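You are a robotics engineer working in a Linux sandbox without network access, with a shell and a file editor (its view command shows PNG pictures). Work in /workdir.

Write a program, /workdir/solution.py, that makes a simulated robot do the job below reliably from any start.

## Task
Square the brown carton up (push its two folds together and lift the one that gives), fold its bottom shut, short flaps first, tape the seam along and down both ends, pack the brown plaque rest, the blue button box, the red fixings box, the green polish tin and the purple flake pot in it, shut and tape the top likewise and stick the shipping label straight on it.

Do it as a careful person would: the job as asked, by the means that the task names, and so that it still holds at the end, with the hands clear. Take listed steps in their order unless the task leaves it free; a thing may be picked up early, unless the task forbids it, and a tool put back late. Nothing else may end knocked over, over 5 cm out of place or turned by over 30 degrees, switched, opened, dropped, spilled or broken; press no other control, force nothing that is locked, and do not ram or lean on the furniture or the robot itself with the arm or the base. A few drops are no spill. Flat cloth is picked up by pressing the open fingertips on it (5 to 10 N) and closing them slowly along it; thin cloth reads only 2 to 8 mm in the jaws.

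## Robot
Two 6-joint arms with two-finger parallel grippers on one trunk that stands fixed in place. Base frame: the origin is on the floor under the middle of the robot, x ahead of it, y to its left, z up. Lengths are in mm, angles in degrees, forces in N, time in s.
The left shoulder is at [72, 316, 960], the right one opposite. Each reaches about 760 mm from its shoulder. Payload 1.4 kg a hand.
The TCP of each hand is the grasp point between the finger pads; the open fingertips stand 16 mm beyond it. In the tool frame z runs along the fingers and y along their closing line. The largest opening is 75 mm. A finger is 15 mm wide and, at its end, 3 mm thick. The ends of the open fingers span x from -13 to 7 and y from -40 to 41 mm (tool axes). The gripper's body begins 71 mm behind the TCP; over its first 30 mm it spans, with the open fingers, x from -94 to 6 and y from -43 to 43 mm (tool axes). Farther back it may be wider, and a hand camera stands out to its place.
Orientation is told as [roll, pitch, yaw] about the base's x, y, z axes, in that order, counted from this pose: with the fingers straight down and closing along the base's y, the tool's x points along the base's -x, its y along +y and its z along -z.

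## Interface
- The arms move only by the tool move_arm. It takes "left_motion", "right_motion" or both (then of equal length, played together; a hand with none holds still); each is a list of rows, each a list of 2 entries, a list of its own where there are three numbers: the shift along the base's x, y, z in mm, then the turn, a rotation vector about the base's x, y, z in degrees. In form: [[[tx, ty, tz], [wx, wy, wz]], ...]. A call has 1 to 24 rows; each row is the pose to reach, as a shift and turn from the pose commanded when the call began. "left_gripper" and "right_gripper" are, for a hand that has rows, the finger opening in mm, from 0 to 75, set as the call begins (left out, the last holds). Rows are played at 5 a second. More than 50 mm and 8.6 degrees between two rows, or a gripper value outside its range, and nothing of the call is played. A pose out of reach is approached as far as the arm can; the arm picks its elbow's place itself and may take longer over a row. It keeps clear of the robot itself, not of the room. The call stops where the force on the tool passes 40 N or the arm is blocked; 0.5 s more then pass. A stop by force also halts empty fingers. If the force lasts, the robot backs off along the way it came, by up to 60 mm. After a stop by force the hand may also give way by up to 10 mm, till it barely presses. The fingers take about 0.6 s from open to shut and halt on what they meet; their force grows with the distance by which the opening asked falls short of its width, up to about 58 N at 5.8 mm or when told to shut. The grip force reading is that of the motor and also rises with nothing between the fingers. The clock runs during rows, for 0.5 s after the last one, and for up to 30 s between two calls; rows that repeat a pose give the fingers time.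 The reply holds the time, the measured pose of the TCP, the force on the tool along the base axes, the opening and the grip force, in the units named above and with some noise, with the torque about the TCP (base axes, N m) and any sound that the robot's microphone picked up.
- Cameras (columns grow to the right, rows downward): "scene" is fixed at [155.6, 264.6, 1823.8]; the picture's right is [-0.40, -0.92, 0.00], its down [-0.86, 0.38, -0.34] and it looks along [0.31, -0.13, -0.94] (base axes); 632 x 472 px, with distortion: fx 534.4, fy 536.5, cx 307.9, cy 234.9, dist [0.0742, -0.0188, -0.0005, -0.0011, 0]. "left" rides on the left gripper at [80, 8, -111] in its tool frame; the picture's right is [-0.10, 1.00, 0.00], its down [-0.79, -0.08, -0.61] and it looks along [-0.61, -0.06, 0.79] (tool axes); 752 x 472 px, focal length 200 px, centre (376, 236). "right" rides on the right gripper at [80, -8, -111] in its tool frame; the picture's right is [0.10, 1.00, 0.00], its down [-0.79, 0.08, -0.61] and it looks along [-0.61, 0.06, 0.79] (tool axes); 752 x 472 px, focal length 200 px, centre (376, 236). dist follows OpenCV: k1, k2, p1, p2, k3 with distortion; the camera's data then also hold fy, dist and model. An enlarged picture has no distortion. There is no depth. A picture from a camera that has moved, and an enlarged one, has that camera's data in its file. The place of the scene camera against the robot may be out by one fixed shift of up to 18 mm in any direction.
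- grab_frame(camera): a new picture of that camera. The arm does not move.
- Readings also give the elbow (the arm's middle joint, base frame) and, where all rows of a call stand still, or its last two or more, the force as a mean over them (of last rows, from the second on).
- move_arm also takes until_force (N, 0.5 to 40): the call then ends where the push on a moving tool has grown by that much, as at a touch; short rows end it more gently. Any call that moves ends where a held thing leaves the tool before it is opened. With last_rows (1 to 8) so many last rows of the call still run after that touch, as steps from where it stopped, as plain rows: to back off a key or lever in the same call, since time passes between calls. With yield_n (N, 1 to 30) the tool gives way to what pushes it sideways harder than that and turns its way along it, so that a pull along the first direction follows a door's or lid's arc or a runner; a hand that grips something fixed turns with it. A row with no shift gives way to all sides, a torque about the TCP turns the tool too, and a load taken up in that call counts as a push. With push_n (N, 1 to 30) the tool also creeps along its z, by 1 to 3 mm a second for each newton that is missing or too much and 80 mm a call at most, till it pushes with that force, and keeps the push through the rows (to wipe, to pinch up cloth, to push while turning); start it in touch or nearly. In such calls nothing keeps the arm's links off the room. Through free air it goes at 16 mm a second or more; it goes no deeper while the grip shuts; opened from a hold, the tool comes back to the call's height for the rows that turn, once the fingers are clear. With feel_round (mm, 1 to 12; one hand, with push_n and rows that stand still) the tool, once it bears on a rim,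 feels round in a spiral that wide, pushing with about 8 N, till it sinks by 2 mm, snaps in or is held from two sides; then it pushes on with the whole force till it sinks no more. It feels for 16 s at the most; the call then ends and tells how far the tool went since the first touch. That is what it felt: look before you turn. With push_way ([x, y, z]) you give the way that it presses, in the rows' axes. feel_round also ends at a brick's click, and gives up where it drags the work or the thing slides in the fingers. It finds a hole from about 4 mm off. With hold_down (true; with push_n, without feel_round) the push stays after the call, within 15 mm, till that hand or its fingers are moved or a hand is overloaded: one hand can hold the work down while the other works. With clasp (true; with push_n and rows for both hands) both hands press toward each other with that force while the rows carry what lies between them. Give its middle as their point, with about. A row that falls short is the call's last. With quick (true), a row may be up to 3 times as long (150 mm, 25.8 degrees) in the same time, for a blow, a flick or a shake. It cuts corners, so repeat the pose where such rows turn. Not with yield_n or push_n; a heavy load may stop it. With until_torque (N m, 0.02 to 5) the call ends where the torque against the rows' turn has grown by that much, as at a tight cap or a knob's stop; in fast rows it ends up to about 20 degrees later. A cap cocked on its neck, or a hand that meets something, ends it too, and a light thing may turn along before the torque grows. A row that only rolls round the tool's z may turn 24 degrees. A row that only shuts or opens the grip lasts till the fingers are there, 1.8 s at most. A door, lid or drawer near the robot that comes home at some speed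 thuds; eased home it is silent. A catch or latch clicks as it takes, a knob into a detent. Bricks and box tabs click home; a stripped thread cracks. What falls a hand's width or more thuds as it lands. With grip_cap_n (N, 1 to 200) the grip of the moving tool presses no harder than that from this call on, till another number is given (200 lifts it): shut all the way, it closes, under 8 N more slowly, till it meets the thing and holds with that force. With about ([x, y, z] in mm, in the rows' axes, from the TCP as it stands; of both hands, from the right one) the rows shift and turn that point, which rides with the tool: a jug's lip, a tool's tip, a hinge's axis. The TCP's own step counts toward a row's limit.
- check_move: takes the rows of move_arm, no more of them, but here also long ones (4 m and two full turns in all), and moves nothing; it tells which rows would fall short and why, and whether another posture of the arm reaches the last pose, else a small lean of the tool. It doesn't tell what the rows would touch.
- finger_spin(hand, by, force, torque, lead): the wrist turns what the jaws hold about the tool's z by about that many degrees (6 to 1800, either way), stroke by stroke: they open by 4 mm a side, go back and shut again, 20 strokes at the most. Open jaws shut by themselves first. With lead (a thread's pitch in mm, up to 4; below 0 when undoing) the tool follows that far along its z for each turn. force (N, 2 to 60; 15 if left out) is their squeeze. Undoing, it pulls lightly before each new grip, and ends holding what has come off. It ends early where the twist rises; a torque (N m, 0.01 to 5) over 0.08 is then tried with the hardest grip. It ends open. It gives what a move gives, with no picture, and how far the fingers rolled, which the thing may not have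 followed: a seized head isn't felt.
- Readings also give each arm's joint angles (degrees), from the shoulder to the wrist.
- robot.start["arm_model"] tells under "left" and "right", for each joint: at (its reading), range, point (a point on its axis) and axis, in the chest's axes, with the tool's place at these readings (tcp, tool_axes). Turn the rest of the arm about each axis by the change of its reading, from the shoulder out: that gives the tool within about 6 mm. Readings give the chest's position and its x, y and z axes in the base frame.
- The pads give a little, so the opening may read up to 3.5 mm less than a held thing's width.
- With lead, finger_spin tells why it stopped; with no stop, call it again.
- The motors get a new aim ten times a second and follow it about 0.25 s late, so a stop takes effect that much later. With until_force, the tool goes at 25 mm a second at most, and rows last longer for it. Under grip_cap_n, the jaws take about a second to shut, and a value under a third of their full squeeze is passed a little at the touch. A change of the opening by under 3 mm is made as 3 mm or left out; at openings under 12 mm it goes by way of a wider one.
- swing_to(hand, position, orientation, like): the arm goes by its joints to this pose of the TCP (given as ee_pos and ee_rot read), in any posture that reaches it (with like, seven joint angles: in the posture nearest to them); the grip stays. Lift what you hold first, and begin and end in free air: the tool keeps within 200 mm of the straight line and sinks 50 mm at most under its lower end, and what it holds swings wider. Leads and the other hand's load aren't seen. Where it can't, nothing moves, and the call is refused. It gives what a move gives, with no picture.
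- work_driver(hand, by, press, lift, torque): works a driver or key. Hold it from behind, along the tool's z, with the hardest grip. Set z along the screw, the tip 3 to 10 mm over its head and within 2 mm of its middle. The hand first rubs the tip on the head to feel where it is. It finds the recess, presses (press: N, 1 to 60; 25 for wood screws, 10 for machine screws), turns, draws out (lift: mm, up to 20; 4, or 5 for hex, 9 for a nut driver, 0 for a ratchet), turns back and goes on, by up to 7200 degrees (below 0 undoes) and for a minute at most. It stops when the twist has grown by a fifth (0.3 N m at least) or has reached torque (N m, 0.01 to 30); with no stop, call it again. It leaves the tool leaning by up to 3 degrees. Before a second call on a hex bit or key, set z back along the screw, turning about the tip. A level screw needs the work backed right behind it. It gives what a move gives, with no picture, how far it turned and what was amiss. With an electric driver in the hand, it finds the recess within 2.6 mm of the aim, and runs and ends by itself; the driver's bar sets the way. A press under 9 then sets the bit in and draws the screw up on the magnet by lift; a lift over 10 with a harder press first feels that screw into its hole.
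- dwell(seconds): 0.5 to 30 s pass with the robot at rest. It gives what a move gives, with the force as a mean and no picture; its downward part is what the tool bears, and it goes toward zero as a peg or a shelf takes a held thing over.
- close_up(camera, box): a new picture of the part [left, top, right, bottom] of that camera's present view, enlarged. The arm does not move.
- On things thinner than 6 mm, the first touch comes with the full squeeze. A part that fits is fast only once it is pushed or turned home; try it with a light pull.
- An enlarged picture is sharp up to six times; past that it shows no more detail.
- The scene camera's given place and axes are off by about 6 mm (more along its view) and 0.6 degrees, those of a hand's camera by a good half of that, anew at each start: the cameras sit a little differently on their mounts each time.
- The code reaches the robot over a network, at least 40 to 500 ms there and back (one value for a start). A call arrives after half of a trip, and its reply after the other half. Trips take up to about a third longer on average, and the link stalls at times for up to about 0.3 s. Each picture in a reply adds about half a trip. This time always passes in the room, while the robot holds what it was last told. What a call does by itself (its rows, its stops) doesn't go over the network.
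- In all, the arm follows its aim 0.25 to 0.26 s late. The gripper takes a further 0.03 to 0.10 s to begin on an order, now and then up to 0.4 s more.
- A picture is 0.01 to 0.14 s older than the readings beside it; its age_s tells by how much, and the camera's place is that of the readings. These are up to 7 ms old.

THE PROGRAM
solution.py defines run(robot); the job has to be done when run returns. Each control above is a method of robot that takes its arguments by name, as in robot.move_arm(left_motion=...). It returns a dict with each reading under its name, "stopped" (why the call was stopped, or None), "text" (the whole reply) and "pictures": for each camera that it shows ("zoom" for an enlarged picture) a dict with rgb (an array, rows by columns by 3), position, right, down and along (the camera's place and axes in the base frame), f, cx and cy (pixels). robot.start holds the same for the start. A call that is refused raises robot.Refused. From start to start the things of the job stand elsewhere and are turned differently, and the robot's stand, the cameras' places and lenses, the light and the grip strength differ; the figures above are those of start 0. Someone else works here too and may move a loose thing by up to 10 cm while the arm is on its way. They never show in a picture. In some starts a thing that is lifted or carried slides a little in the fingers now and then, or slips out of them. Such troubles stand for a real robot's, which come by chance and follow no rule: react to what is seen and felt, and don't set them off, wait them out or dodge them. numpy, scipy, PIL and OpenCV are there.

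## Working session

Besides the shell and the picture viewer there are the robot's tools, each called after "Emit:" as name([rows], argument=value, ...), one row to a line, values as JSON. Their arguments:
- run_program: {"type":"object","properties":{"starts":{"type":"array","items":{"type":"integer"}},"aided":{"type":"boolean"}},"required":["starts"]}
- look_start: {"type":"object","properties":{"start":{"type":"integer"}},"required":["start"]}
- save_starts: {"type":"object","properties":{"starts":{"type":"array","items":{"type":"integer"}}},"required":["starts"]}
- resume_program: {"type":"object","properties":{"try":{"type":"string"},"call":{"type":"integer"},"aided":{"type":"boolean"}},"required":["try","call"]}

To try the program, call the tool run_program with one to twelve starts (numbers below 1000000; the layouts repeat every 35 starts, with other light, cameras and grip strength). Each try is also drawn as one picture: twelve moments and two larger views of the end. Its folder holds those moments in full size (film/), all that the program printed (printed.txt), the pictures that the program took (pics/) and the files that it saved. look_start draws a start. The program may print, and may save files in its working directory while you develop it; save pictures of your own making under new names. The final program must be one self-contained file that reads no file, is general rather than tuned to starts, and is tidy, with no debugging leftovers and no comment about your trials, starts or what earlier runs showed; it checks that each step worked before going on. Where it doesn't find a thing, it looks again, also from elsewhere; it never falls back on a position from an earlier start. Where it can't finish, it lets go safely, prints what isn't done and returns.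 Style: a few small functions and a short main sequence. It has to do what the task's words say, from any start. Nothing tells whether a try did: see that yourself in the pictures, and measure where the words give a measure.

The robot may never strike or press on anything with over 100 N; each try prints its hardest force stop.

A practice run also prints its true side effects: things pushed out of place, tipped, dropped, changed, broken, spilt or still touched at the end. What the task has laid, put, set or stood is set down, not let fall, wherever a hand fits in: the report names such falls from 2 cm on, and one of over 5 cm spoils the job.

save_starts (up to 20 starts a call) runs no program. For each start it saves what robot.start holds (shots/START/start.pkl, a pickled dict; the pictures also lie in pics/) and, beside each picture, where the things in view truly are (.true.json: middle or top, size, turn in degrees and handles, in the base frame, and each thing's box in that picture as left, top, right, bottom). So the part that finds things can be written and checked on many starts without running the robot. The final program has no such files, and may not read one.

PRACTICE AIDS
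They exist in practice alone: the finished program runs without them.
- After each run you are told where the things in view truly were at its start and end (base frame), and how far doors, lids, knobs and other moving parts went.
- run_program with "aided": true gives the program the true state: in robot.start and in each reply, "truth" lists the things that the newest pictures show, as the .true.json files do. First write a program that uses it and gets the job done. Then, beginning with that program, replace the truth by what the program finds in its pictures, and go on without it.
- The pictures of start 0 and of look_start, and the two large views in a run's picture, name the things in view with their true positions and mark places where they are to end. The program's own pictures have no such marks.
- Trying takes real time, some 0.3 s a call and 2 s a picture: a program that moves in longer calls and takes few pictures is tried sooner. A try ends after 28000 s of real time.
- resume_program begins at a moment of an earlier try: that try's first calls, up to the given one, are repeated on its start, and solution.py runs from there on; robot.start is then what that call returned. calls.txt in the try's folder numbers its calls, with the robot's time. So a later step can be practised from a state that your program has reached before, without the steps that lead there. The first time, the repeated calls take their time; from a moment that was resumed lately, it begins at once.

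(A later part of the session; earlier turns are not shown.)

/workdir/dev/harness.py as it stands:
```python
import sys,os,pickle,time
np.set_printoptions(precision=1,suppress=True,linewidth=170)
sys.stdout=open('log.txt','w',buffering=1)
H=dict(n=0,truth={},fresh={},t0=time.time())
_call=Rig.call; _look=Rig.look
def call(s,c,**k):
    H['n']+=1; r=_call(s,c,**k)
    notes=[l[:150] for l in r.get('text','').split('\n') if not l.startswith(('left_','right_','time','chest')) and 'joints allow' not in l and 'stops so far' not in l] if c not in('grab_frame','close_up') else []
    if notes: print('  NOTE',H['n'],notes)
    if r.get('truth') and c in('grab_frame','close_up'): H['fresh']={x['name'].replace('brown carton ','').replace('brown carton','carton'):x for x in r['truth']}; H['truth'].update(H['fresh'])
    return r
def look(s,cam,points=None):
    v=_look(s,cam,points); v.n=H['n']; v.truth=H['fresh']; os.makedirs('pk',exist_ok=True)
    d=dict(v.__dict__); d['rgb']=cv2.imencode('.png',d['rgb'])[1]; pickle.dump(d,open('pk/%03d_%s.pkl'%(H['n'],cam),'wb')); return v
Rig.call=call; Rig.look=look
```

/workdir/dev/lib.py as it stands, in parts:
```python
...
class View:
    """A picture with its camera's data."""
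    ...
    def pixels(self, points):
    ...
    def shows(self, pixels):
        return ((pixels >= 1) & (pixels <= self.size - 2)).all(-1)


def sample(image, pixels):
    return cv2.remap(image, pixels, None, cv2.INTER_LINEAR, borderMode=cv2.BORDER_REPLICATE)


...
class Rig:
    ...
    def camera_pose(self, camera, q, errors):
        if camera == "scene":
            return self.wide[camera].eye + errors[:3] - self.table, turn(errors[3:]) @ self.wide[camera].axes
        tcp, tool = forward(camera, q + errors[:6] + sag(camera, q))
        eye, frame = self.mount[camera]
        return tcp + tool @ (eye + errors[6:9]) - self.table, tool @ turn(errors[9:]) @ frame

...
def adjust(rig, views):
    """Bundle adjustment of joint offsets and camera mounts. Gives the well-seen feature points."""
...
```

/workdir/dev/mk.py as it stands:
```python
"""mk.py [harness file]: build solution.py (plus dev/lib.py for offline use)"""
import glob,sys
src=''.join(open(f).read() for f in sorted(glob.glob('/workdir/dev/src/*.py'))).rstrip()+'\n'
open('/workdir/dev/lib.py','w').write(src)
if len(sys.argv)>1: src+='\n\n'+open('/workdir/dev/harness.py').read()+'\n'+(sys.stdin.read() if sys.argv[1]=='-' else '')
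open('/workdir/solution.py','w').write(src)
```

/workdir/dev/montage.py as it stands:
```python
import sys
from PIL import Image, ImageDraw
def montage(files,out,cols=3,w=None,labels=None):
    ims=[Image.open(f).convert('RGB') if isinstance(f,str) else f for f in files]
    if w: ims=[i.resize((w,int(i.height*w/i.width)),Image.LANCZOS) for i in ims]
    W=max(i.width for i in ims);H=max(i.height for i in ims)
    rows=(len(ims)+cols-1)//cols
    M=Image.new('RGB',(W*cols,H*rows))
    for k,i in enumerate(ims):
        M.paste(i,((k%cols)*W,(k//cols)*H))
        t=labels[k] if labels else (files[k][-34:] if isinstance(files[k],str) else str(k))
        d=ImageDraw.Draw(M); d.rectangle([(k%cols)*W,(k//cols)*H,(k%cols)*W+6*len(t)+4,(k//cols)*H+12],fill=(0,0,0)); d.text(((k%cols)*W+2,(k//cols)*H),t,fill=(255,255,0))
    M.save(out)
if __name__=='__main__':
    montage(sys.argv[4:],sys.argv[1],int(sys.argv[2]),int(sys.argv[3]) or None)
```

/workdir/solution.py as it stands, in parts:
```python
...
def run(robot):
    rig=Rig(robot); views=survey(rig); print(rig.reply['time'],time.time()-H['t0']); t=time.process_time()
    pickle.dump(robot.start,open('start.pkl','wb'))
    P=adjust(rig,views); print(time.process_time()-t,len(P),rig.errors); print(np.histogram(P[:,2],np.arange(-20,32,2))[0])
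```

Emit:
run_program(starts=[0,2,3,4,6,11,15,22,29,33], aided=true)

```text
start 0: the program ran to its end; ended at 46 s after 40 calls; force stops 0; side effects: none; picture: runs/043_start0/film.png
truly, at the start (base frame, mm): brown plaque rest middle [454.0, 527.0, 767.0], turned 67.0 degrees; brown carton inside top [442.0, 133.0, 828.0], turned -90.0 degrees; blue button box middle [656.0, 390.0, 769.0], turned 67.0 degrees; red fixings box middle [612.0, 502.0, 770.0], turned 67.0 degrees; green polish tin middle [507.0, 460.0, 766.0], turned 67.0 degrees; purple flake pot middle [567.0, 407.0, 774.0], turned 67.0 degrees; shipping label middle [465.0, -407.0, 830.0], turned -88.0 degrees; brown carton back bottom flap middle [394.0, -38.0, 752.0], turned to 0.0 degrees (shut 90.0, open 0.0); brown carton front bottom flap middle [393.0, 132.0, 742.0], turned to 0.0 degrees (shut 90.0, open 0.0); brown carton left bottom flap middle [396.0, 168.0, 749.0], turned to 0.0 degrees (shut 90.0, open 0.0); brown carton back wall middle [488.0, -37.0, 752.0], turned to 178.0 degrees (shut 90.0, open 0.0); brown carton left wall middle [486.0, 168.0, 749.0], turned to 2.0 degrees (shut 90.0, open 0.0); brown carton back top flap middle [582.0, -36.0, 752.0], turned to 0.0 degrees (shut 90.0, open 0.0); red tape gun middle [502.0, -248.0, 784.0], turned 2.0 degrees; brown carton front top flap middle [580.0, 134.0, 742.0], turned to 0.0 degrees (shut 90.0, open 0.0); brown carton left top flap middle [576.0, 169.0, 749.0], turned to 0.0 degrees (shut 90.0, open 0.0)
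truly, at the end (base frame, mm): brown carton middle [487.0, 133.0, 742.0], turned -90.0 degrees; brown plaque rest middle [454.0, 527.0, 767.0], turned 67.0 degrees; brown carton inside top [442.0, 133.0, 828.0], turned -90.0 degrees; blue button box middle [656.0, 390.0, 769.0], turned 67.0 degrees; red fixings box middle [612.0, 502.0, 770.0], turned 67.0 degrees; green polish tin middle [507.0, 460.0, 766.0], turned 67.0 degrees; purple flake pot middle [567.0, 407.0, 774.0], turned 67.0 degrees; shipping label middle [465.0, -407.0, 830.0], turned -88.0 degrees; brown carton left bottom flap middle [396.0, 168.0, 749.0], turned to 0.0 degrees (shut 90.0, open 0.0); label feeder middle [491.0, -406.0, 792.0], turned -88.0 degrees; brown carton front bottom flap middle [393.0, 132.0, 742.0], turned to 0.0 degrees (shut 90.0, open 0.0); red tape gun middle [502.0, -248.0, 784.0], turned 2.0 degrees; packing board middle [507.0, -334.0, 747.0], turned -88.0 degrees; brown carton left wall middle [486.0, 168.0, 749.0], turned to 2.0 degrees (shut 90.0, open 0.0); brown carton right bottom flap middle [398.0, -73.0, 745.0], turned to -0.0 degrees (shut 90.0, open 0.0); brown carton back bottom flap middle [394.0, -38.0, 752.0], turned to 0.0 degrees (shut 90.0, open 0.0)
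truly, parts that move: brown carton back bottom flap turns from 90 (shut) to 0 (open) degrees: 0 at the start, 0 to 0 on the way, 0 at the end; brown carton front bottom flap turns from 90 (shut) to 0 (open) degrees: 0 at the start, 0 to 0 on the way, 0 at the end; brown carton left bottom flap turns from 90 (shut) to 0 (open) degrees: 0 at the start, 0 to 0 on the way, 0 at the end; brown carton back wall turns from 90 (shut) to 0 (open) degrees: 178 at the start, 178 to 178 on the way, 178 at the end; brown carton left wall turns from 90 (shut) to 0 (open) degrees: 2 at the start, 2 to 2 on the way, 2 at the end; brown carton back top flap turns from 90 (shut) to 0 (open) degrees: 0 at the start, 0 to 0 on the way, 0 at the end; brown carton front top flap turns from 90 (shut) to 0 (open) degrees: 0 at the start, 0 to 0 on the way, 0 at the end; brown carton left top flap turns from 90 (shut) to 0 (open) degrees: 0 at the start, 0 to 0 on the way, 0 at the end

start 2: the program ran to its end; ended at 40 s after 40 calls; force stops 0; side effects: none; picture: runs/043_start2/film.png
truly, at the start (base frame, mm): brown carton middle [382.0, 37.0, 742.0], turned -107.0 degrees; brown plaque rest middle [500.0, 488.0, 767.0], turned -26.0 degrees; brown carton inside top [339.0, 50.0, 828.0], turned -107.0 degrees; blue button box middle [353.0, 293.0, 769.0], turned -26.0 degrees; red fixings box middle [467.0, 331.0, 770.0], turned -26.0 degrees; green polish tin middle [431.0, 439.0, 766.0], turned -26.0 degrees; purple flake pot middle [374.0, 381.0, 774.0], turned -26.0 degrees; shipping label middle [303.0, -522.0, 830.0], turned -93.0 degrees; brown carton back bottom flap middle [243.0, -98.0, 752.0], turned to 0.0 degrees (shut 90.0, open 0.0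); brown carton front bottom flap middle [292.0, 64.0, 742.0], turned to 0.0 degrees (shut 90.0, open 0.0); brown carton left bottom flap middle [306.0, 97.0, 749.0], turned to 0.0 degrees (shut 90.0, open 0.0); brown carton back wall middle [333.0, -125.0, 752.0], turned to 178.0 degrees (shut 90.0, open 0.0); order board middle [433.0, 376.0, 747.0], turned -26.0 degrees; brown carton right bottom flap middle [237.0, -133.0, 745.0], turned to -0.0 degrees (shut 90.0, open 0.0); brown carton left wall middle [392.0, 71.0, 749.0], turned to 2.0 degrees (shut 90.0, open 0.0); brown carton back top flap middle [423.0, -152.0, 752.0], turned to 0.0 degrees (shut 90.0, open 0.0)
truly, at the end (base frame, mm): brown carton middle [382.0, 37.0, 742.0], turned -107.0 degrees; brown plaque rest middle [500.0, 488.0, 767.0], turned -26.0 degrees; brown carton inside top [339.0, 50.0, 828.0], turned -107.0 degrees; blue button box middle [353.0, 293.0, 769.0], turned -26.0 degrees; red fixings box middle [467.0, 331.0, 770.0], turned -26.0 degrees; green polish tin middle [431.0, 439.0, 766.0], turned -26.0 degrees; purple flake pot middle [374.0, 381.0, 774.0], turned -26.0 degrees; shipping label middle [303.0, -522.0, 830.0], turned -93.0 degrees; red tape gun middle [354.0, -367.0, 784.0], turned -3.0 degrees; brown carton right wall middle [323.0, -159.0, 745.0], turned to 2.0 degrees (shut 90.0, open 0.0); brown carton right top flap middle [409.0, -185.0, 745.0], turned to -0.0 degrees (shut 90.0, open 0.0); order board middle [433.0, 376.0, 747.0], turned -26.0 degrees; brown carton back wall middle [333.0, -125.0, 752.0], turned to 178.0 degrees (shut 90.0, open 0.0); packing board middle [351.0, -453.0, 747.0], turned -93.0 degrees; brown carton right bottom flap middle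 [237.0, -133.0, 745.0], turned to -0.0 degrees (shut 90.0, open 0.0); label feeder middle [329.0, -524.0, 792.0], turned -93.0 degrees
truly, parts that move: brown carton back bottom flap turns from 90 (shut) to 0 (open) degrees: 0 at the start, 0 to 0 on the way, 0 at the end; brown carton front bottom flap turns from 90 (shut) to 0 (open) degrees: 0 at the start, 0 to 0 on the way, 0 at the end; brown carton left bottom flap turns from 90 (shut) to 0 (open) degrees: 0 at the start, 0 to 0 on the way, 0 at the end; brown carton back wall turns from 90 (shut) to 0 (open) degrees: 178 at the start, 178 to 178 on the way, 178 at the end; brown carton right bottom flap turns from 90 (shut) to 0 (open) degrees: -0 at the start, -0 to -0 on the way, -0 at the end; brown carton left wall turns from 90 (shut) to 0 (open) degrees: 2 at the start, 2 to 2 on the way, 2 at the end; brown carton back top flap turns from 90 (shut) to 0 (open) degrees: 0 at the start, 0 to 0 on the way, 0 at the end; brown carton right top flap turns from 90 (shut) to 0 (open) degrees: -0 at the start, -0 to -0 on the way, -0 at the end

start 3: the program ran to its end; ended at 54 s after 40 calls; force stops 0; side effects: none; picture: runs/043_start3/film.png
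truly, at the start (base frame, mm): brown carton middle [380.0, 44.0, 742.0], turned -100.0 degrees; brown plaque rest middle [475.0, 249.0, 767.0], turned 179.0 degrees; brown carton inside top [337.0, 52.0, 828.0], turned -100.0 degrees; blue button box middle [526.0, 488.0, 769.0], turned 179.0 degrees; red fixings box middle [439.0, 405.0, 770.0], turned 179.0 degrees; green polish tin middle [517.0, 323.0, 766.0], turned 179.0 degrees; purple flake pot middle [544.0, 399.0, 774.0], turned 179.0 degrees; shipping label middle [311.0, -512.0, 830.0], turned -90.0 degrees; red tape gun middle [354.0, -354.0, 784.0], turned 0.0 degrees; label feeder middle [337.0, -512.0, 792.0], turned -90.0 degrees; packing board middle [356.0, -439.0, 747.0], turned -90.0 degrees; brown carton right wall middle [344.0, -158.0, 745.0], turned to 2.0 degrees (shut 90.0, open 0.0); brown carton right bottom flap middle [256.0, -141.0, 745.0], turned to -0.0 degrees (shut 90.0, open 0.0); brown carton back wall middle [350.0, -123.0, 752.0], turned to 178.0 degrees (shut 90.0, open 0.0); brown carton back bottom flap middle [258.0, -106.0, 752.0], turned to 0.0 degrees (shut 90.0, open 0.0); brown carton back top flap middle [443.0, -139.0, 752.0], turned to 0.0 degrees (shut 90.0, open 0.0)
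truly, at the end (base frame, mm): brown carton middle [380.0, 44.0, 742.0], turned -100.0 degrees; brown plaque rest middle [475.0, 249.0, 767.0], turned 179.0 degrees; brown carton inside top [337.0, 52.0, 828.0], turned -100.0 degrees; blue button box middle [526.0, 488.0, 769.0], turned 179.0 degrees; red fixings box middle [439.0, 405.0, 770.0], turned 179.0 degrees; green polish tin middle [517.0, 323.0, 766.0], turned 179.0 degrees; purple flake pot middle [544.0, 399.0, 774.0], turned 179.0 degrees; shipping label middle [311.0, -512.0, 830.0], turned -90.0 degrees; red tape gun middle [354.0, -354.0, 784.0], turned 0.0 degrees; brown carton right wall middle [344.0, -158.0, 745.0], turned to 2.0 degrees (shut 90.0, open 0.0); packing board middle [356.0, -439.0, 747.0], turned -90.0 degrees; brown carton right bottom flap middle [256.0, -141.0, 745.0], turned to -0.0 degrees (shut 90.0, open 0.0); label feeder middle [337.0, -512.0, 792.0], turned -90.0 degrees; brown carton back wall middle [350.0, -123.0, 752.0], turned to 178.0 degrees (shut 90.0, open 0.0); brown carton right top flap middle [433.0, -173.0, 745.0], turned to -0.0 degrees (shut 90.0, open 0.0); brown carton back bottom flap middle [258.0, -106.0, 752.0], turned to 0.0 degrees (shut 90.0, open 0.0)
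truly, parts that move: brown carton right wall turns from 90 (shut) to 0 (open) degrees: 2 at the start, 2 to 2 on the way, 2 at the end; brown carton right bottom flap turns from 90 (shut) to 0 (open) degrees: -0 at the start, -0 to -0 on the way, -0 at the end; brown carton back wall turns from 90 (shut) to 0 (open) degrees: 178 at the start, 178 to 178 on the way, 178 at the end; brown carton back bottom flap turns from 90 (shut) to 0 (open) degrees: 0 at the start, 0 to 0 on the way, 0 at the end; brown carton back top flap turns from 90 (shut) to 0 (open) degrees: 0 at the start, 0 to 0 on the way, 0 at the end; brown carton left wall turns from 90 (shut) to 0 (open) degrees: 2 at the start, 2 to 2 on the way, 2 at the end; brown carton right top flap turns from 90 (shut) to 0 (open) degrees: -0 at the start, -0 to -0 on the way, -0 at the end; brown carton left top flap turns from 90 (shut) to 0 (open) degrees: 0 at the start, 0 to 0 on the way, 0 at the end

start 4: the program ran to its end; ended at 56 s after 40 calls; force stops 0; side effects: none; picture: runs/043_start4/film.png
truly, at the start (base frame, mm): brown plaque rest middle [735.0, 409.0, 767.0], turned -91.0 degrees; brown carton inside top [400.0, 126.0, 828.0], turned -94.0 degrees; blue button box middle [496.0, 458.0, 769.0], turned -91.0 degrees; red fixings box middle [580.0, 372.0, 770.0], turned -91.0 degrees; green polish tin middle [661.0, 450.0, 766.0], turned -91.0 degrees; purple flake pot middle [585.0, 477.0, 774.0], turned -91.0 degrees; shipping label middle [456.0, -414.0, 830.0], turned -88.0 degrees; brown carton back bottom flap middle [340.0, -41.0, 752.0], turned to 0.0 degrees (shut 90.0, open 0.0); brown carton back wall middle [434.0, -47.0, 752.0], turned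 to 178.0 degrees (shut 90.0, open 0.0); brown carton front bottom flap middle [351.0, 129.0, 742.0], turned to 0.0 degrees (shut 90.0, open 0.0); brown carton left bottom flap middle [357.0, 164.0, 749.0], turned to 0.0 degrees (shut 90.0, open 0.0); brown carton back top flap middle [528.0, -53.0, 752.0], turned to 0.0 degrees (shut 90.0, open 0.0); brown carton left wall middle [447.0, 158.0, 749.0], turned to 2.0 degrees (shut 90.0, open 0.0); brown carton front top flap middle [538.0, 117.0, 742.0], turned to 0.0 degrees (shut 90.0, open 0.0); red tape gun middle [494.0, -255.0, 784.0], turned 2.0 degrees; brown carton left top flap middle [537.0, 152.0, 749.0], turned to 0.0 degrees (shut 90.0, open 0.0)
truly, at the end (base frame, mm): brown carton middle [445.0, 123.0, 742.0], turned -94.0 degrees; brown plaque rest middle [735.0, 409.0, 767.0], turned -91.0 degrees; brown carton inside top [400.0, 126.0, 828.0], turned -94.0 degrees; blue button box middle [496.0, 458.0, 769.0], turned -91.0 degrees; red fixings box middle [580.0, 372.0, 770.0], turned -91.0 degrees; green polish tin middle [661.0, 450.0, 766.0], turned -91.0 degrees; purple flake pot middle [585.0, 477.0, 774.0], turned -91.0 degrees; shipping label middle [456.0, -414.0, 830.0], turned -88.0 degrees; brown carton left bottom flap middle [357.0, 164.0, 749.0], turned to 0.0 degrees (shut 90.0, open 0.0); label feeder middle [482.0, -413.0, 792.0], turned -88.0 degrees; red tape gun middle [494.0, -255.0, 784.0], turned 2.0 degrees; brown carton front bottom flap middle [351.0, 129.0, 742.0], turned to 0.0 degrees (shut 90.0, open 0.0); brown carton left wall middle [447.0, 158.0, 749.0], turned to 2.0 degrees (shut 90.0, open 0.0); packing board middle [498.0, -340.0, 747.0], turned -88.0 degrees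; brown carton right bottom flap middle [342.0, -76.0, 745.0], turned to -0.0 degrees (shut 90.0, open 0.0); brown carton back bottom flap middle [340.0, -41.0, 752.0], turned to 0.0 degrees (shut 90.0, open 0.0)
truly, parts that move: brown carton back bottom flap turns from 90 (shut) to 0 (open) degrees: 0 at the start, 0 to 0 on the way, 0 at the end; brown carton back wall turns from 90 (shut) to 0 (open) degrees: 178 at the start, 178 to 178 on the way, 178 at the end; brown carton front bottom flap turns from 90 (shut) to 0 (open) degrees: 0 at the start, 0 to 0 on the way, 0 at the end; brown carton left bottom flap turns from 90 (shut) to 0 (open) degrees: 0 at the start, 0 to 0 on the way, 0 at the end; brown carton back top flap turns from 90 (shut) to 0 (open) degrees: 0 at the start, 0 to 0 on the way, 0 at the end; brown carton left wall turns from 90 (shut) to 0 (open) degrees: 2 at the start, 2 to 2 on the way, 2 at the end; brown carton front top flap turns from 90 (shut) to 0 (open) degrees: 0 at the start, 0 to 0 on the way, 0 at the end; brown carton left top flap turns from 90 (shut) to 0 (open) degrees: 0 at the start, 0 to 0 on the way, 0 at the end

start 6: the program ran to its end; ended at 47 s after 40 calls; force stops 0; side effects: none; picture: runs/043_start6/film.png
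truly, at the start (base frame, mm): brown carton middle [512.0, 27.0, 742.0], turned -89.0 degrees; brown plaque rest middle [486.0, 492.0, 767.0], turned 43.0 degrees; brown carton inside top [467.0, 27.0, 828.0], turned -89.0 degrees; blue button box middle [619.0, 287.0, 769.0], turned 43.0 degrees; red fixings box middle [622.0, 407.0, 770.0], turned 43.0 degrees; green polish tin middle [509.0, 410.0, 766.0], turned 43.0 degrees; purple flake pot middle [544.0, 337.0, 774.0], turned 43.0 degrees; shipping label middle [494.0, -530.0, 830.0], turned -92.0 degrees; label feeder middle [520.0, -531.0, 792.0], turned -92.0 degrees; red tape gun middle [544.0, -374.0, 784.0], turned -2.0 degrees; packing board middle [542.0, -460.0, 747.0], turned -92.0 degrees; brown carton right bottom flap middle [426.0, -179.0, 745.0], turned to -0.0 degrees (shut 90.0, open 0.0); brown carton back bottom flap middle [421.0, -144.0, 752.0], turned to 0.0 degrees (shut 90.0, open 0.0); brown carton back wall middle [515.0, -143.0, 752.0], turned to 178.0 degrees (shut 90.0, open 0.0); order board middle [569.0, 391.0, 747.0], turned 43.0 degrees
truly, at the end (base frame, mm): brown carton middle [512.0, 27.0, 742.0], turned -89.0 degrees; brown plaque rest middle [486.0, 492.0, 767.0], turned 43.0 degrees; brown carton inside top [467.0, 27.0, 828.0], turned -89.0 degrees; blue button box middle [619.0, 287.0, 769.0], turned 43.0 degrees; red fixings box middle [622.0, 407.0, 770.0], turned 43.0 degrees; green polish tin middle [509.0, 410.0, 766.0], turned 43.0 degrees; purple flake pot middle [544.0, 337.0, 774.0], turned 43.0 degrees; shipping label middle [494.0, -530.0, 830.0], turned -92.0 degrees; brown carton right bottom flap middle [426.0, -179.0, 745.0], turned to -0.0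 degrees (shut 90.0, open 0.0); brown carton back bottom flap middle [421.0, -144.0, 752.0], turned to 0.0 degrees (shut 90.0, open 0.0); red tape gun middle [544.0, -374.0, 784.0], turned -2.0 degrees; brown carton back wall middle [515.0, -143.0, 752.0], turned to 178.0 degrees (shut 90.0, open 0.0); brown carton left bottom flap middle [421.0, 61.0, 749.0], turned to 0.0 degrees (shut 90.0, open 0.0); order board middle [569.0, 391.0, 747.0], turned 43.0 degrees; label feeder middle [520.0, -531.0, 792.0], turned -92.0 degrees; packing board middle [542.0, -460.0, 747.0], turned -92.0 degrees
truly, parts that move: brown carton right bottom flap turns from 90 (shut) to 0 (open) degrees: -0 at the start, -0 to -0 on the way, -0 at the end; brown carton back bottom flap turns from 90 (shut) to 0 (open) degrees: 0 at the start, 0 to 0 on the way, 0 at the end; brown carton back wall turns from 90 (shut) to 0 (open) degrees: 178 at the start, 178 to 178 on the way, 178 at the end; brown carton back top flap turns from 90 (shut) to 0 (open) degrees: 0 at the start, 0 to 0 on the way, 0 at the end; brown carton right wall turns from 90 (shut) to 0 (open) degrees: 2 at the start, 2 to 2 on the way, 2 at the end; brown carton left bottom flap turns from 90 (shut) to 0 (open) degrees: 0 at the start, 0 to 0 on the way, 0 at the end; brown carton left wall turns from 90 (shut) to 0 (open) degrees: 2 at the start, 2 to 2 on the way, 2 at the end; brown carton front bottom flap turns from 90 (shut) to 0 (open) degrees: 0 at the start, 0 to 0 on the way, 0 at the end

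start 11: the program ran to its end; ended at 40 s after 40 calls; force stops 0; side effects: none; picture: runs/043_start11/film.png
truly, at the start (base frame, mm): brown carton middle [527.0, 63.0, 742.0], turned -93.0 degrees; brown plaque rest middle [567.0, 569.0, 767.0], turned 13.0 degrees; brown carton inside top [483.0, 66.0, 828.0], turned -93.0 degrees; blue button box middle [576.0, 324.0, 769.0], turned 13.0 degrees; red fixings box middle [640.0, 426.0, 770.0], turned 13.0 degrees; green polish tin middle [545.0, 487.0, 766.0], turned 13.0 degrees; purple flake pot middle [537.0, 406.0, 774.0], turned 13.0 degrees; shipping label middle [566.0, -460.0, 830.0], turned -87.0 degrees; label feeder middle [592.0, -458.0, 792.0], turned -87.0 degrees; brown carton right bottom flap middle [427.0, -137.0, 745.0], turned to -0.0 degrees (shut 90.0, open 0.0); packing board middle [607.0, -385.0, 747.0], turned -87.0 degrees; brown carton back bottom flap middle [425.0, -101.0, 752.0], turned to 0.0 degrees (shut 90.0, open 0.0); red tape gun middle [601.0, -300.0, 784.0], turned 3.0 degrees; brown carton back wall middle [518.0, -106.0, 752.0], turned to 178.0 degrees (shut 90.0, open 0.0)
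truly, at the end (base frame, mm): brown carton middle [527.0, 63.0, 742.0], turned -93.0 degrees; brown plaque rest middle [567.0, 569.0, 767.0], turned 13.0 degrees; brown carton inside top [483.0, 66.0, 828.0], turned -93.0 degrees; blue button box middle [576.0, 324.0, 769.0], turned 13.0 degrees; red fixings box middle [640.0, 426.0, 770.0], turned 13.0 degrees; green polish tin middle [545.0, 487.0, 766.0], turned 13.0 degrees; purple flake pot middle [537.0, 406.0, 774.0], turned 13.0 degrees; shipping label middle [566.0, -460.0, 830.0], turned -87.0 degrees; brown carton right bottom flap middle [427.0, -137.0, 745.0], turned to -0.0 degrees (shut 90.0, open 0.0); brown carton back bottom flap middle [425.0, -101.0, 752.0], turned to 0.0 degrees (shut 90.0, open 0.0); brown carton left bottom flap middle [440.0, 103.0, 749.0], turned to 0.0 degrees (shut 90.0, open 0.0); brown carton front bottom flap middle [434.0, 68.0, 742.0], turned to 0.0 degrees (shut 90.0, open 0.0); brown carton back wall middle [518.0, -106.0, 752.0], turned to 178.0 degrees (shut 90.0, open 0.0); red tape gun middle [601.0, -300.0, 784.0], turned 3.0 degrees; brown carton left wall middle [529.0, 98.0, 749.0], turned to 2.0 degrees (shut 90.0, open 0.0); label feeder middle [592.0, -458.0, 792.0], turned -87.0 degrees
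truly, parts that move: brown carton right bottom flap turns from 90 (shut) to 0 (open) degrees: -0 at the start, -0 to -0 on the way, -0 at the end; brown carton back bottom flap turns from 90 (shut) to 0 (open) degrees: 0 at the start, 0 to 0 on the way, 0 at the end; brown carton back wall turns from 90 (shut) to 0 (open) degrees: 178 at the start, 178 to 178 on the way, 178 at the end; brown carton left bottom flap turns from 90 (shut) to 0 (open) degrees: 0 at the start, 0 to 0 on the way, 0 at the end; brown carton right wall turns from 90 (shut) to 0 (open) degrees: 2 at the start, 2 to 2 on the way, 2 at the end; brown carton right top flap turns from 90 (shut) to 0 (open) degrees: -0 at the start, -0 to -0 on the way, -0 at the end; brown carton front bottom flap turns from 90 (shut) to 0 (open) degrees: 0 at the start, 0 to 0 on the way, 0 at the end; brown carton left wall turns from 90 (shut) to 0 (open) degrees: 2 at the start, 2 to 2 on the way, 2 at the end

start 15: the program ran to its end; ended at 49 s after 40 calls; force stops 0; side effects: none; picture: runs/043_start15/film.png
truly, at the start (base frame, mm): brown carton middle [314.0, 56.0, 742.0], turned -90.0 degrees; brown plaque rest middle [645.0, 355.0, 767.0], turned -86.0 degrees; brown carton inside top [270.0, 56.0, 828.0], turned -90.0 degrees; blue button box middle [403.0, 382.0, 769.0], turned -86.0 degrees; red fixings box middle [494.0, 303.0, 770.0], turned -86.0 degrees; green polish tin middle [567.0, 389.0, 766.0], turned -86.0 degrees; purple flake pot middle [489.0, 408.0, 774.0], turned -86.0 degrees; shipping label middle [294.0, -481.0, 830.0], turned -89.0 degrees; brown carton back wall middle [313.0, -114.0, 752.0], turned to 178.0 degrees (shut 90.0, open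 0.0); brown carton back bottom flap middle [220.0, -114.0, 752.0], turned to 0.0 degrees (shut 90.0, open 0.0); brown carton front bottom flap middle [221.0, 56.0, 742.0], turned to 0.0 degrees (shut 90.0, open 0.0); brown carton left wall middle [315.0, 91.0, 749.0], turned to 2.0 degrees (shut 90.0, open 0.0); brown carton left bottom flap middle [225.0, 91.0, 749.0], turned to 0.0 degrees (shut 90.0, open 0.0); brown carton right wall middle [313.0, -149.0, 745.0], turned to 2.0 degrees (shut 90.0, open 0.0); brown carton back top flap middle [407.0, -115.0, 752.0], turned to 0.0 degrees (shut 90.0, open 0.0); brown carton front top flap middle [408.0, 55.0, 742.0], turned to 0.0 degrees (shut 90.0, open 0.0)
truly, at the end (base frame, mm): brown carton middle [314.0, 56.0, 742.0], turned -90.0 degrees; brown plaque rest middle [645.0, 355.0, 767.0], turned -86.0 degrees; brown carton inside top [270.0, 56.0, 828.0], turned -90.0 degrees; blue button box middle [403.0, 382.0, 769.0], turned -86.0 degrees; red fixings box middle [494.0, 303.0, 770.0], turned -86.0 degrees; green polish tin middle [567.0, 389.0, 766.0], turned -86.0 degrees; purple flake pot middle [489.0, 408.0, 774.0], turned -86.0 degrees; shipping label middle [294.0, -481.0, 830.0], turned -89.0 degrees; red tape gun middle [334.0, -323.0, 784.0], turned 1.0 degrees; label feeder middle [320.0, -480.0, 792.0], turned -89.0 degrees; packing board middle [337.0, -408.0, 747.0], turned -89.0 degrees; brown carton right wall middle [313.0, -149.0, 745.0], turned to 2.0 degrees (shut 90.0, open 0.0); brown carton right bottom flap middle [223.0, -149.0, 745.0], turned to -0.0 degrees (shut 90.0, open 0.0); brown carton back wall middle [313.0, -114.0, 752.0], turned to 178.0 degrees (shut 90.0, open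 0.0); brown carton right top flap middle [403.0, -150.0, 745.0], turned to -0.0 degrees (shut 90.0, open 0.0); brown carton back bottom flap middle [220.0, -114.0, 752.0], turned to 0.0 degrees (shut 90.0, open 0.0)
truly, parts that move: brown carton back wall turns from 90 (shut) to 0 (open) degrees: 178 at the start, 178 to 178 on the way, 178 at the end; brown carton back bottom flap turns from 90 (shut) to 0 (open) degrees: 0 at the start, 0 to 0 on the way, 0 at the end; brown carton front bottom flap turns from 90 (shut) to 0 (open) degrees: 0 at the start, 0 to 0 on the way, 0 at the end; brown carton left wall turns from 90 (shut) to 0 (open) degrees: 2 at the start, 2 to 2 on the way, 2 at the end; brown carton left bottom flap turns from 90 (shut) to 0 (open) degrees: 0 at the start, 0 to 0 on the way, 0 at the end; brown carton right wall turns from 90 (shut) to 0 (open) degrees: 2 at the start, 2 to 2 on the way, 2 at the end; brown carton back top flap turns from 90 (shut) to 0 (open) degrees: 0 at the start, 0 to 0 on the way, 0 at the end; brown carton front top flap turns from 90 (shut) to 0 (open) degrees: 0 at the start, 0 to 0 on the way, 0 at the end

start 22: the program ran to its end; ended at 43 s after 40 calls; force stops 0; side effects: none; picture: runs/043_start22/film.png
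truly, at the start (base frame, mm): brown carton middle [479.0, 104.0, 742.0], turned -84.0 degrees; brown plaque rest middle [563.0, 353.0, 767.0], turned -121.0 degrees; brown carton inside top [435.0, 100.0, 828.0], turned -84.0 degrees; blue button box middle [379.0, 514.0, 769.0], turned -121.0 degrees; red fixings box middle [409.0, 398.0, 770.0], turned -121.0 degrees; green polish tin middle [519.0, 426.0, 766.0], turned -121.0 degrees; purple flake pot middle [465.0, 486.0, 774.0], turned -121.0 degrees; shipping label middle [396.0, -411.0, 830.0], turned -93.0 degrees; brown carton back bottom flap middle [403.0, -74.0, 752.0], turned to 0.0 degrees (shut 90.0, open 0.0); order board middle [456.0, 428.0, 747.0], turned -121.0 degrees; brown carton right bottom flap middle [411.0, -109.0, 745.0], turned to -0.0 degrees (shut 90.0, open 0.0); brown carton front bottom flap middle [386.0, 95.0, 742.0], turned to 0.0 degrees (shut 90.0, open 0.0); brown carton left bottom flap middle [386.0, 130.0, 749.0], turned to 0.0 degrees (shut 90.0, open 0.0); brown carton back wall middle [497.0, -65.0, 752.0], turned to 178.0 degrees (shut 90.0, open 0.0); brown carton left wall middle [476.0, 139.0, 749.0], turned to 2.0 degrees (shut 90.0, open 0.0); red tape gun middle [449.0, -257.0, 784.0], turned -3.0 degrees
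truly, at the end (base frame, mm): brown carton middle [479.0, 104.0, 742.0], turned -84.0 degrees; brown plaque rest middle [563.0, 353.0, 767.0], turned -121.0 degrees; brown carton inside top [435.0, 100.0, 828.0], turned -84.0 degrees; blue button box middle [379.0, 514.0, 769.0], turned -121.0 degrees; red fixings box middle [409.0, 398.0, 770.0], turned -121.0 degrees; green polish tin middle [519.0, 426.0, 766.0], turned -121.0 degrees; purple flake pot middle [465.0, 486.0, 774.0], turned -121.0 degrees; shipping label middle [396.0, -411.0, 830.0], turned -93.0 degrees; label feeder middle [422.0, -413.0, 792.0], turned -93.0 degrees; red tape gun middle [449.0, -257.0, 784.0], turned -3.0 degrees; packing board middle [445.0, -342.0, 747.0], turned -93.0 degrees; brown carton left bottom flap middle [386.0, 130.0, 749.0], turned to 0.0 degrees (shut 90.0, open 0.0); order board middle [456.0, 428.0, 747.0], turned -121.0 degrees; brown carton right bottom flap middle [411.0, -109.0, 745.0], turned to -0.0 degrees (shut 90.0, open 0.0); brown carton front bottom flap middle [386.0, 95.0, 742.0], turned to 0.0 degrees (shut 90.0, open 0.0); brown carton left wall middle [476.0, 139.0, 749.0], turned to 2.0 degrees (shut 90.0, open 0.0)
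truly, parts that move: brown carton back bottom flap turns from 90 (shut) to 0 (open) degrees: 0 at the start, 0 to 0 on the way, 0 at the end; brown carton right bottom flap turns from 90 (shut) to 0 (open) degrees: -0 at the start, -0 to -0 on the way, -0 at the end; brown carton front bottom flap turns from 90 (shut) to 0 (open) degrees: 0 at the start, 0 to 0 on the way, 0 at the end; brown carton left bottom flap turns from 90 (shut) to 0 (open) degrees: 0 at the start, 0 to 0 on the way, 0 at the end; brown carton back wall turns from 90 (shut) to 0 (open) degrees: 178 at the start, 178 to 178 on the way, 178 at the end; brown carton left wall turns from 90 (shut) to 0 (open) degrees: 2 at the start, 2 to 2 on the way, 2 at the end; brown carton left top flap turns from 90 (shut) to 0 (open) degrees: 0 at the start, 0 to 0 on the way, 0 at the end; brown carton front top flap turns from 90 (shut) to 0 (open) degrees: 0 at the start, 0 to 0 on the way, 0 at the end

start 29: the program ran to its end; ended at 47 s after 40 calls; force stops 0; side effects: none; picture: runs/043_start29/film.png
truly, at the start (base frame, mm): brown carton middle [428.0, 80.0, 742.0], turned -85.0 degrees; brown plaque rest middle [417.0, 469.0, 767.0], turned 58.0 degrees; brown carton inside top [383.0, 76.0, 828.0], turned -85.0 degrees; blue button box middle [598.0, 305.0, 769.0], turned 58.0 degrees; red fixings box middle [570.0, 422.0, 770.0], turned 58.0 degrees; green polish tin middle [460.0, 396.0, 766.0], turned 58.0 degrees; purple flake pot middle [512.0, 334.0, 774.0], turned 58.0 degrees; shipping label middle [463.0, -480.0, 830.0], turned -92.0 degrees; label feeder middle [489.0, -481.0, 792.0], turned -92.0 degrees; packing board middle [510.0, -410.0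, 747.0], turned -92.0 degrees; red tape gun middle [511.0, -325.0, 784.0], turned -2.0 degrees; brown carton right bottom flap middle [357.0, -133.0, 745.0], turned to -0.0 degrees (shut 90.0, open 0.0); brown carton back bottom flap middle [350.0, -98.0, 752.0], turned to 0.0 degrees (shut 90.0, open 0.0); brown carton right wall middle [447.0, -125.0, 745.0], turned to 2.0 degrees (shut 90.0, open 0.0); brown carton back wall middle [444.0, -89.0, 752.0], turned to 178.0 degrees (shut 90.0, open 0.0); order board middle [522.0, 392.0, 747.0], turned 58.0 degrees
truly, at the end (base frame, mm): brown carton middle [428.0, 80.0, 742.0], turned -85.0 degrees; brown plaque rest middle [417.0, 469.0, 767.0], turned 58.0 degrees; brown carton inside top [383.0, 76.0, 828.0], turned -85.0 degrees; blue button box middle [598.0, 305.0, 769.0], turned 58.0 degrees; red fixings box middle [570.0, 422.0, 770.0], turned 58.0 degrees; green polish tin middle [460.0, 396.0, 766.0], turned 58.0 degrees; purple flake pot middle [512.0, 334.0, 774.0], turned 58.0 degrees; shipping label middle [463.0, -480.0, 830.0], turned -92.0 degrees; brown carton right bottom flap middle [357.0, -133.0, 745.0], turned to -0.0 degrees (shut 90.0, open 0.0); brown carton left bottom flap middle [335.0, 106.0, 749.0], turned to 0.0 degrees (shut 90.0, open 0.0); brown carton back bottom flap middle [350.0, -98.0, 752.0], turned to 0.0 degrees (shut 90.0, open 0.0); red tape gun middle [511.0, -325.0, 784.0], turned -2.0 degrees; brown carton left wall middle [424.0, 115.0, 749.0], turned to 2.0 degrees (shut 90.0, open 0.0); label feeder middle [489.0, -481.0, 792.0], turned -92.0 degrees; brown carton front bottom flap middle [334.0, 71.0, 742.0], turned to 0.0 degrees (shut 90.0, open 0.0); order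 board middle [522.0, 392.0, 747.0], turned 58.0 degrees
truly, parts that move: brown carton right bottom flap turns from 90 (shut) to 0 (open) degrees: -0 at the start, -0 to -0 on the way, -0 at the end; brown carton back bottom flap turns from 90 (shut) to 0 (open) degrees: 0 at the start, 0 to 0 on the way, 0 at the end; brown carton right wall turns from 90 (shut) to 0 (open) degrees: 2 at the start, 2 to 2 on the way, 2 at the end; brown carton back wall turns from 90 (shut) to 0 (open) degrees: 178 at the start, 178 to 178 on the way, 178 at the end; brown carton left top flap turns from 90 (shut) to 0 (open) degrees: 0 at the start, 0 to 0 on the way, 0 at the end; brown carton left wall turns from 90 (shut) to 0 (open) degrees: 2 at the start, 2 to 2 on the way, 2 at the end; brown carton right top flap turns from 90 (shut) to 0 (open) degrees: -0 at the start, -0 to -0 on the way, -0 at the end; brown carton left bottom flap turns from 90 (shut) to 0 (open) degrees: 0 at the start, 0 to 0 on the way, 0 at the end

start 33: the program ran to its end; ended at 48 s after 40 calls; force stops 0; side effects: none; picture: runs/043_start33/film.png
truly, at the start (base frame, mm): brown carton middle [342.0, 144.0, 742.0], turned -66.0 degrees; brown plaque rest middle [574.0, 560.0, 767.0], turned -54.0 degrees; brown carton inside top [302.0, 126.0, 828.0], turned -66.0 degrees; blue button box middle [353.0, 456.0, 769.0], turned -54.0 degrees; red fixings box middle [472.0, 436.0, 770.0], turned -54.0 degrees; green polish tin middle [490.0, 548.0, 766.0], turned -54.0 degrees; purple flake pot middle [413.0, 523.0, 774.0], turned -54.0 degrees; shipping label middle [354.0, -387.0, 830.0], turned -86.0 degrees; brown carton front bottom flap middle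 [257.0, 106.0, 742.0], turned to 0.0 degrees (shut 90.0, open 0.0); brown carton left bottom flap middle [246.0, 140.0, 749.0], turned to 0.0 degrees (shut 90.0, open 0.0); brown carton back bottom flap middle [325.0, -49.0, 752.0], turned to 0.0 degrees (shut 90.0, open 0.0); brown carton left wall middle [328.0, 176.0, 749.0], turned to 2.0 degrees (shut 90.0, open 0.0); brown carton back wall middle [411.0, -12.0, 752.0], turned to 178.0 degrees (shut 90.0, open 0.0); order board middle [463.0, 492.0, 747.0], turned -54.0 degrees; brown carton front top flap middle [428.0, 182.0, 742.0], turned to 0.0 degrees (shut 90.0, open 0.0); brown carton left top flap middle [411.0, 212.0, 749.0], turned to 0.0 degrees (shut 90.0, open 0.0)
truly, at the end (base frame, mm): brown carton middle [342.0, 144.0, 742.0], turned -66.0 degrees; brown plaque rest middle [574.0, 560.0, 767.0], turned -54.0 degrees; brown carton inside top [302.0, 126.0, 828.0], turned -66.0 degrees; blue button box middle [353.0, 456.0, 769.0], turned -54.0 degrees; red fixings box middle [472.0, 436.0, 770.0], turned -54.0 degrees; green polish tin middle [490.0, 548.0, 766.0], turned -54.0 degrees; purple flake pot middle [413.0, 523.0, 774.0], turned -54.0 degrees; shipping label middle [354.0, -387.0, 830.0], turned -86.0 degrees; label feeder middle [380.0, -385.0, 792.0], turned -86.0 degrees; red tape gun middle [386.0, -227.0, 784.0], turned 4.0 degrees; packing board middle [394.0, -312.0, 747.0], turned -86.0 degrees; brown carton left wall middle [328.0, 176.0, 749.0], turned to 2.0 degrees (shut 90.0, open 0.0); brown carton left top flap middle [411.0, 212.0, 749.0], turned to 0.0 degrees (shut 90.0, open 0.0); brown carton left bottom flap middle [246.0, 140.0, 749.0], turned to 0.0 degrees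 (shut 90.0, open 0.0); brown carton front top flap middle [428.0, 182.0, 742.0], turned to 0.0 degrees (shut 90.0, open 0.0); brown carton front bottom flap middle [257.0, 106.0, 742.0], turned to 0.0 degrees (shut 90.0, open 0.0)
truly, parts that move: brown carton front bottom flap turns from 90 (shut) to 0 (open) degrees: 0 at the start, 0 to 0 on the way, 0 at the end; brown carton left bottom flap turns from 90 (shut) to 0 (open) degrees: 0 at the start, 0 to 0 on the way, 0 at the end; brown carton back bottom flap turns from 90 (shut) to 0 (open) degrees: 0 at the start, 0 to 0 on the way, 0 at the end; brown carton left wall turns from 90 (shut) to 0 (open) degrees: 2 at the start, 2 to 2 on the way, 2 at the end; brown carton back wall turns from 90 (shut) to 0 (open) degrees: 178 at the start, 178 to 178 on the way, 178 at the end; brown carton front top flap turns from 90 (shut) to 0 (open) degrees: 0 at the start, 0 to 0 on the way, 0 at the end; brown carton left top flap turns from 90 (shut) to 0 (open) degrees: 0 at the start, 0 to 0 on the way, 0 at the end; brown carton right bottom flap turns from 90 (shut) to 0 (open) degrees: -0 at the start, -0 to -0 on the way, -0 at the end
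```

```bash
cd /workdir; cat > L <<'E'
#!/bin/bash
# ./L [grep pattern]: logs of the last run
n=$(ls /workdir/runs | tail -1 | cut -c1-3)
for d in $(ls -dv /workdir/runs/${n}_*); do echo "## $(basename $d)"; grep -E "${1:-.}" $d/log.txt; done; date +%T
E
./L
```

```text
## 043_start0
44.2 54.613407373428345
15.901911616 714 {'left': array([-1.1,  0. , -0.2,  0.4, -1.1,  1.9, -4.6,  1.7,  0.8,  0.1, -0.2, -0.1]), 'right': array([ 1.2, -0. , -0.4, -1.6,  1.7,  2.8, -2.8,  1.4,  1.9,  0.2,  0. ,  0. ]), 'scene': array([11.1, -8.3,  4.7,  0.1,  0.4,  1. ])}
[ 0  0  0  0  0  0  0  0  0  0  0  0  2  1 16 72  7  6  0  2  1  1  2  3  2]
## 043_start2
39.4 55.11151909828186
15.499689266 637 {'left': array([-0.5,  0.1,  0.3, -1.1, -0.9,  5. ,  0.5, -4.7, -5.1,  0.1, -0.2,  0.1]), 'right': array([ 0.2, -0. ,  0.3, -1.4,  0.5, -0.3,  5.1, -3.2, -3.9,  0.1,  0.2,  0.1]), 'scene': array([ 0.2,  1.5,  9.8,  0.3,  0.2, -0.8])}
[ 0  0  0  0  0  0  1  1  0  1  1  0  1  4 47 23  2  0  1  0  2  1  3  0  1]
## 043_start3
50.7 67.0443525314331
15.459646624 724 {'left': array([ 0.9,  0.1,  0.1,  0.3, -0.3, -0.9, -0.9,  2.2,  0.3,  0. , -0.2, -0. ]), 'right': array([-0.8,  0.4,  0. ,  2.8,  0.1,  0.5, -2.6,  0.5,  5.4,  0.2, -0.5, -0. ]), 'scene': array([14.3,  3.8,  0.9,  0.2,  0.9, -1. ])}
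[ 0  0  0  0  0  2  2  4  0  0  1  3  0  3 11 54  6  1  4  0  2  1  5  1  4]
## 043_start4
52.4 66.48411750793457
13.796306807 555 {'left': array([ 1.1,  0.1, -0.3,  0. ,  1.7, -2.2,  3.3,  1.9, -4.4,  0.5, -0. , -0. ]), 'right': array([-0.7,  0.3, -0.2,  1.3, -0.8, -2.8, -2.7,  0.4,  4.3,  0.1, -0.2, -0. ]), 'scene': array([14.4, 17.3, 18.2,  0.2,  0.6, -0.9])}
[ 0  0  0  0  0  0  0  0  0  0  1  0  4 18 70  4  1  2  0  1  2  0  2  2  6]
## 043_start6
45.0 53.16278862953186
14.418930336 470 {'left': array([ 1.6, -0.4, -0.3, -4.4,  1.4,  2.4,  1.8,  3.5, -5. ,  0.2, -0.1, -0.1]), 'right': array([-1.3, -0.5,  0.2, -2.4, -0.7,  3.2,  3.4, -0.1,  2.3,  0.2, -0.5,  0. ]), 'scene': array([16.9, 10.6,  2.2, -0.4,  0.3, -1.6])}
[ 0  0  0  0  0  0  0  4  6  0  2  1  0  3  3 46 33  4  1  2  0  1  2  2  3]
## 043_start11
39.4 55.33802652359009
13.915555307 504 {'left': array([-0.1, -0.2,  0. ,  0. ,  0.8,  5.4, -0.7, -3.9,  1. , -0. , -0.3,  0. ]), 'right': array([ 0.2,  0.2, -0.3, -0.3, -0. ,  7.5, -6. , -1.1,  2.9,  0. , -0.1,  0.1]), 'scene': array([17.1, -9.9, 10.6,  0.3,  0.1,  0.1])}
[ 0  0  0  0  0  0  0  0  0  0  0  0  0  3  9 54  4  2  0  1  1  1  4  1  3]
## 043_start15
46.4 60.81226849555969
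16.496107334 650 {'left': array([ 0.7,  0. , -0. ,  0.8,  2.2,  0.4,  2.9, -0.8,  2.3,  0.1, -0. ,  0. ]), 'right': array([ 0.6,  0.4, -0.4,  0.9,  1.1, -0.1,  1.6, -0.3,  1. ,  0.1, -0. ,  0. ]), 'scene': array([ 9.3, -3.4, 13.7,  0.3,  0.9,  0.1])}
[ 0  0  0  0  0  0  0  0  0  0  0  1  2  1  7 53  1  0  1  0  0  1  1  3  2]
## 043_start22
41.7 55.17988681793213
14.035974484999999 576 {'left': array([-0.2,  0.2,  0.1,  3.4,  0.8,  1.1, -8.9,  1.7,  2.7,  0. , -0.2, -0.1]), 'right': array([-0.4,  0.5, -0.4,  3. , -2.2, -0.6, -0.3,  2.4,  0.1, -0.2, -0.1, -0.1]), 'scene': array([ 0.8, -5.9,  6. , -0.2,  0.7,  0.2])}
[ 0  0  0  0  1  0  0  0  0  0  0  1  1  5 32 82  7  0  3  1  1  3  1  4  2]
## 043_start29
45.2 57.96107077598572
14.928617254 649 {'left': array([-1.6,  0.2,  0.1,  2.7, -0.5, -1.1,  1.6,  2.3, -0.9, -0.2, -0. , -0. ]), 'right': array([ 1.4, -0.1,  0.1, -1. , -0.4,  1.1, -1.4, -0.3,  3.4,  0.1, -0. ,  0. ]), 'scene': array([-1.2, -1.4,  7.8,  0.1,  0.6,  1.2])}
[ 0  0  0  0  0  1  5  2  0  2  1  1  2  1 19 81  3  1  0  1  2  1  2  1  4]
## 043_start33
45.5 58.772263288497925
16.256433079 660 {'left': array([ 0.6,  0.4, -0. , -1.9,  0.2, -4.3, -0.9, -1.1,  2.6, -0.2,  0.1,  0.1]), 'right': array([ 0.2,  0.4, -0.1, -1.1,  1.1, -0.6,  2.5, -1.9, -0.3,  0. ,  0.1,  0. ]), 'scene': array([17.5,  0.6, 19.8, -0.3,  0.6, -0.1])}
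[ 0  0  0  0  0  0  0  0  0  0  0  0  9 35  1  2  0  0  1  0  1  5  3  4  7]
10:06:03
```

```bash
cd /workdir/dev
cat > off.py <<'E'
import sys,os,glob,pickle,time,types; sys.path.insert(0,'/workdir/dev')
import lib
from lib import *
from PIL import Image
from montage import montage
np.set_printoptions(precision=1,suppress=True,linewidth=170)
def loadv(f):
    v=View.__new__(View); v.__dict__=pickle.load(open(f,'rb')); v.rgb=cv2.imdecode(v.rgb,1); return v
def load(run,pat='*'): return [loadv(f) for f in sorted(glob.glob(f'/workdir/runs/{run}/pk/{pat}.pkl'))]
def surveyed(run,fresh=False):
    d=f'/workdir/runs/{run}/'; rig=Rig(types.SimpleNamespace(start=pickle.load(open(d+'start.pkl','rb')))); V=load(run)[:26]
    if fresh or not os.path.exists(d+'ba.pkl'): P=adjust(rig,V); pickle.dump((rig.errors,P),open(d+'ba.pkl','wb'))
    rig.errors,P=pickle.load(open(d+'ba.pkl','rb'))
    for v in V: v.eye,v.axes=rig.camera_pose(v.camera,v.joints,rig.errors[v.camera])
    T={}
    for v in V: T.update(v.truth)
    return rig,V,P,T
def show(ims,cols,width=None,labels=None,name='m1'): montage([Image.fromarray(np.uint8(np.clip(i,0,255))).convert('RGB') for i in ims],f'/workdir/view/{name}.png',cols,width,labels or ['']*len(ims))
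RUNS=['043_start%d'%s for s in (0,2,3,4,6,11,15,22,29,33)]
E
cat > v1.py <<'E'
from off import *
ims=[]
for r in RUNS:
    t=time.time(); rig,V,P,T=surveyed(r); print(r,time.time()-t)
    G=np.stack(np.broadcast_arrays(np.arange(820,100,-2.)[:,None],np.arange(700,-680,-2.)[None],11),-1); S=[]
    for v in V:
        px=v.pixels(G); o=sample(v.rgb,px).astype(np.float32); o[~v.shows(px)]=np.nan; S.append(o)
    ims.append(np.nan_to_num(np.nanmedian(S,0)))
    for p in P[abs(P[:,2]-10)<12]: cv2.circle(ims[-1],(int((700-p[1])/2),int((820-p[0])/2)),1,(0,0,255))
show(ims,3,620,RUNS)
show([v.rgb for v in V[:26]],6,310,name='m2')
E
python v1.py 2>/dev/null
```

```text
043_start0 15.542002439498901
043_start2 19.776750326156616
043_start3 20.58310842514038
043_start4 18.98077368736267
043_start6 19.28093695640564
043_start11 13.768197774887085
043_start15 12.814568281173706
043_start22 12.365373849868774
043_start29 13.741176128387451
043_start33 23.152175188064575
```

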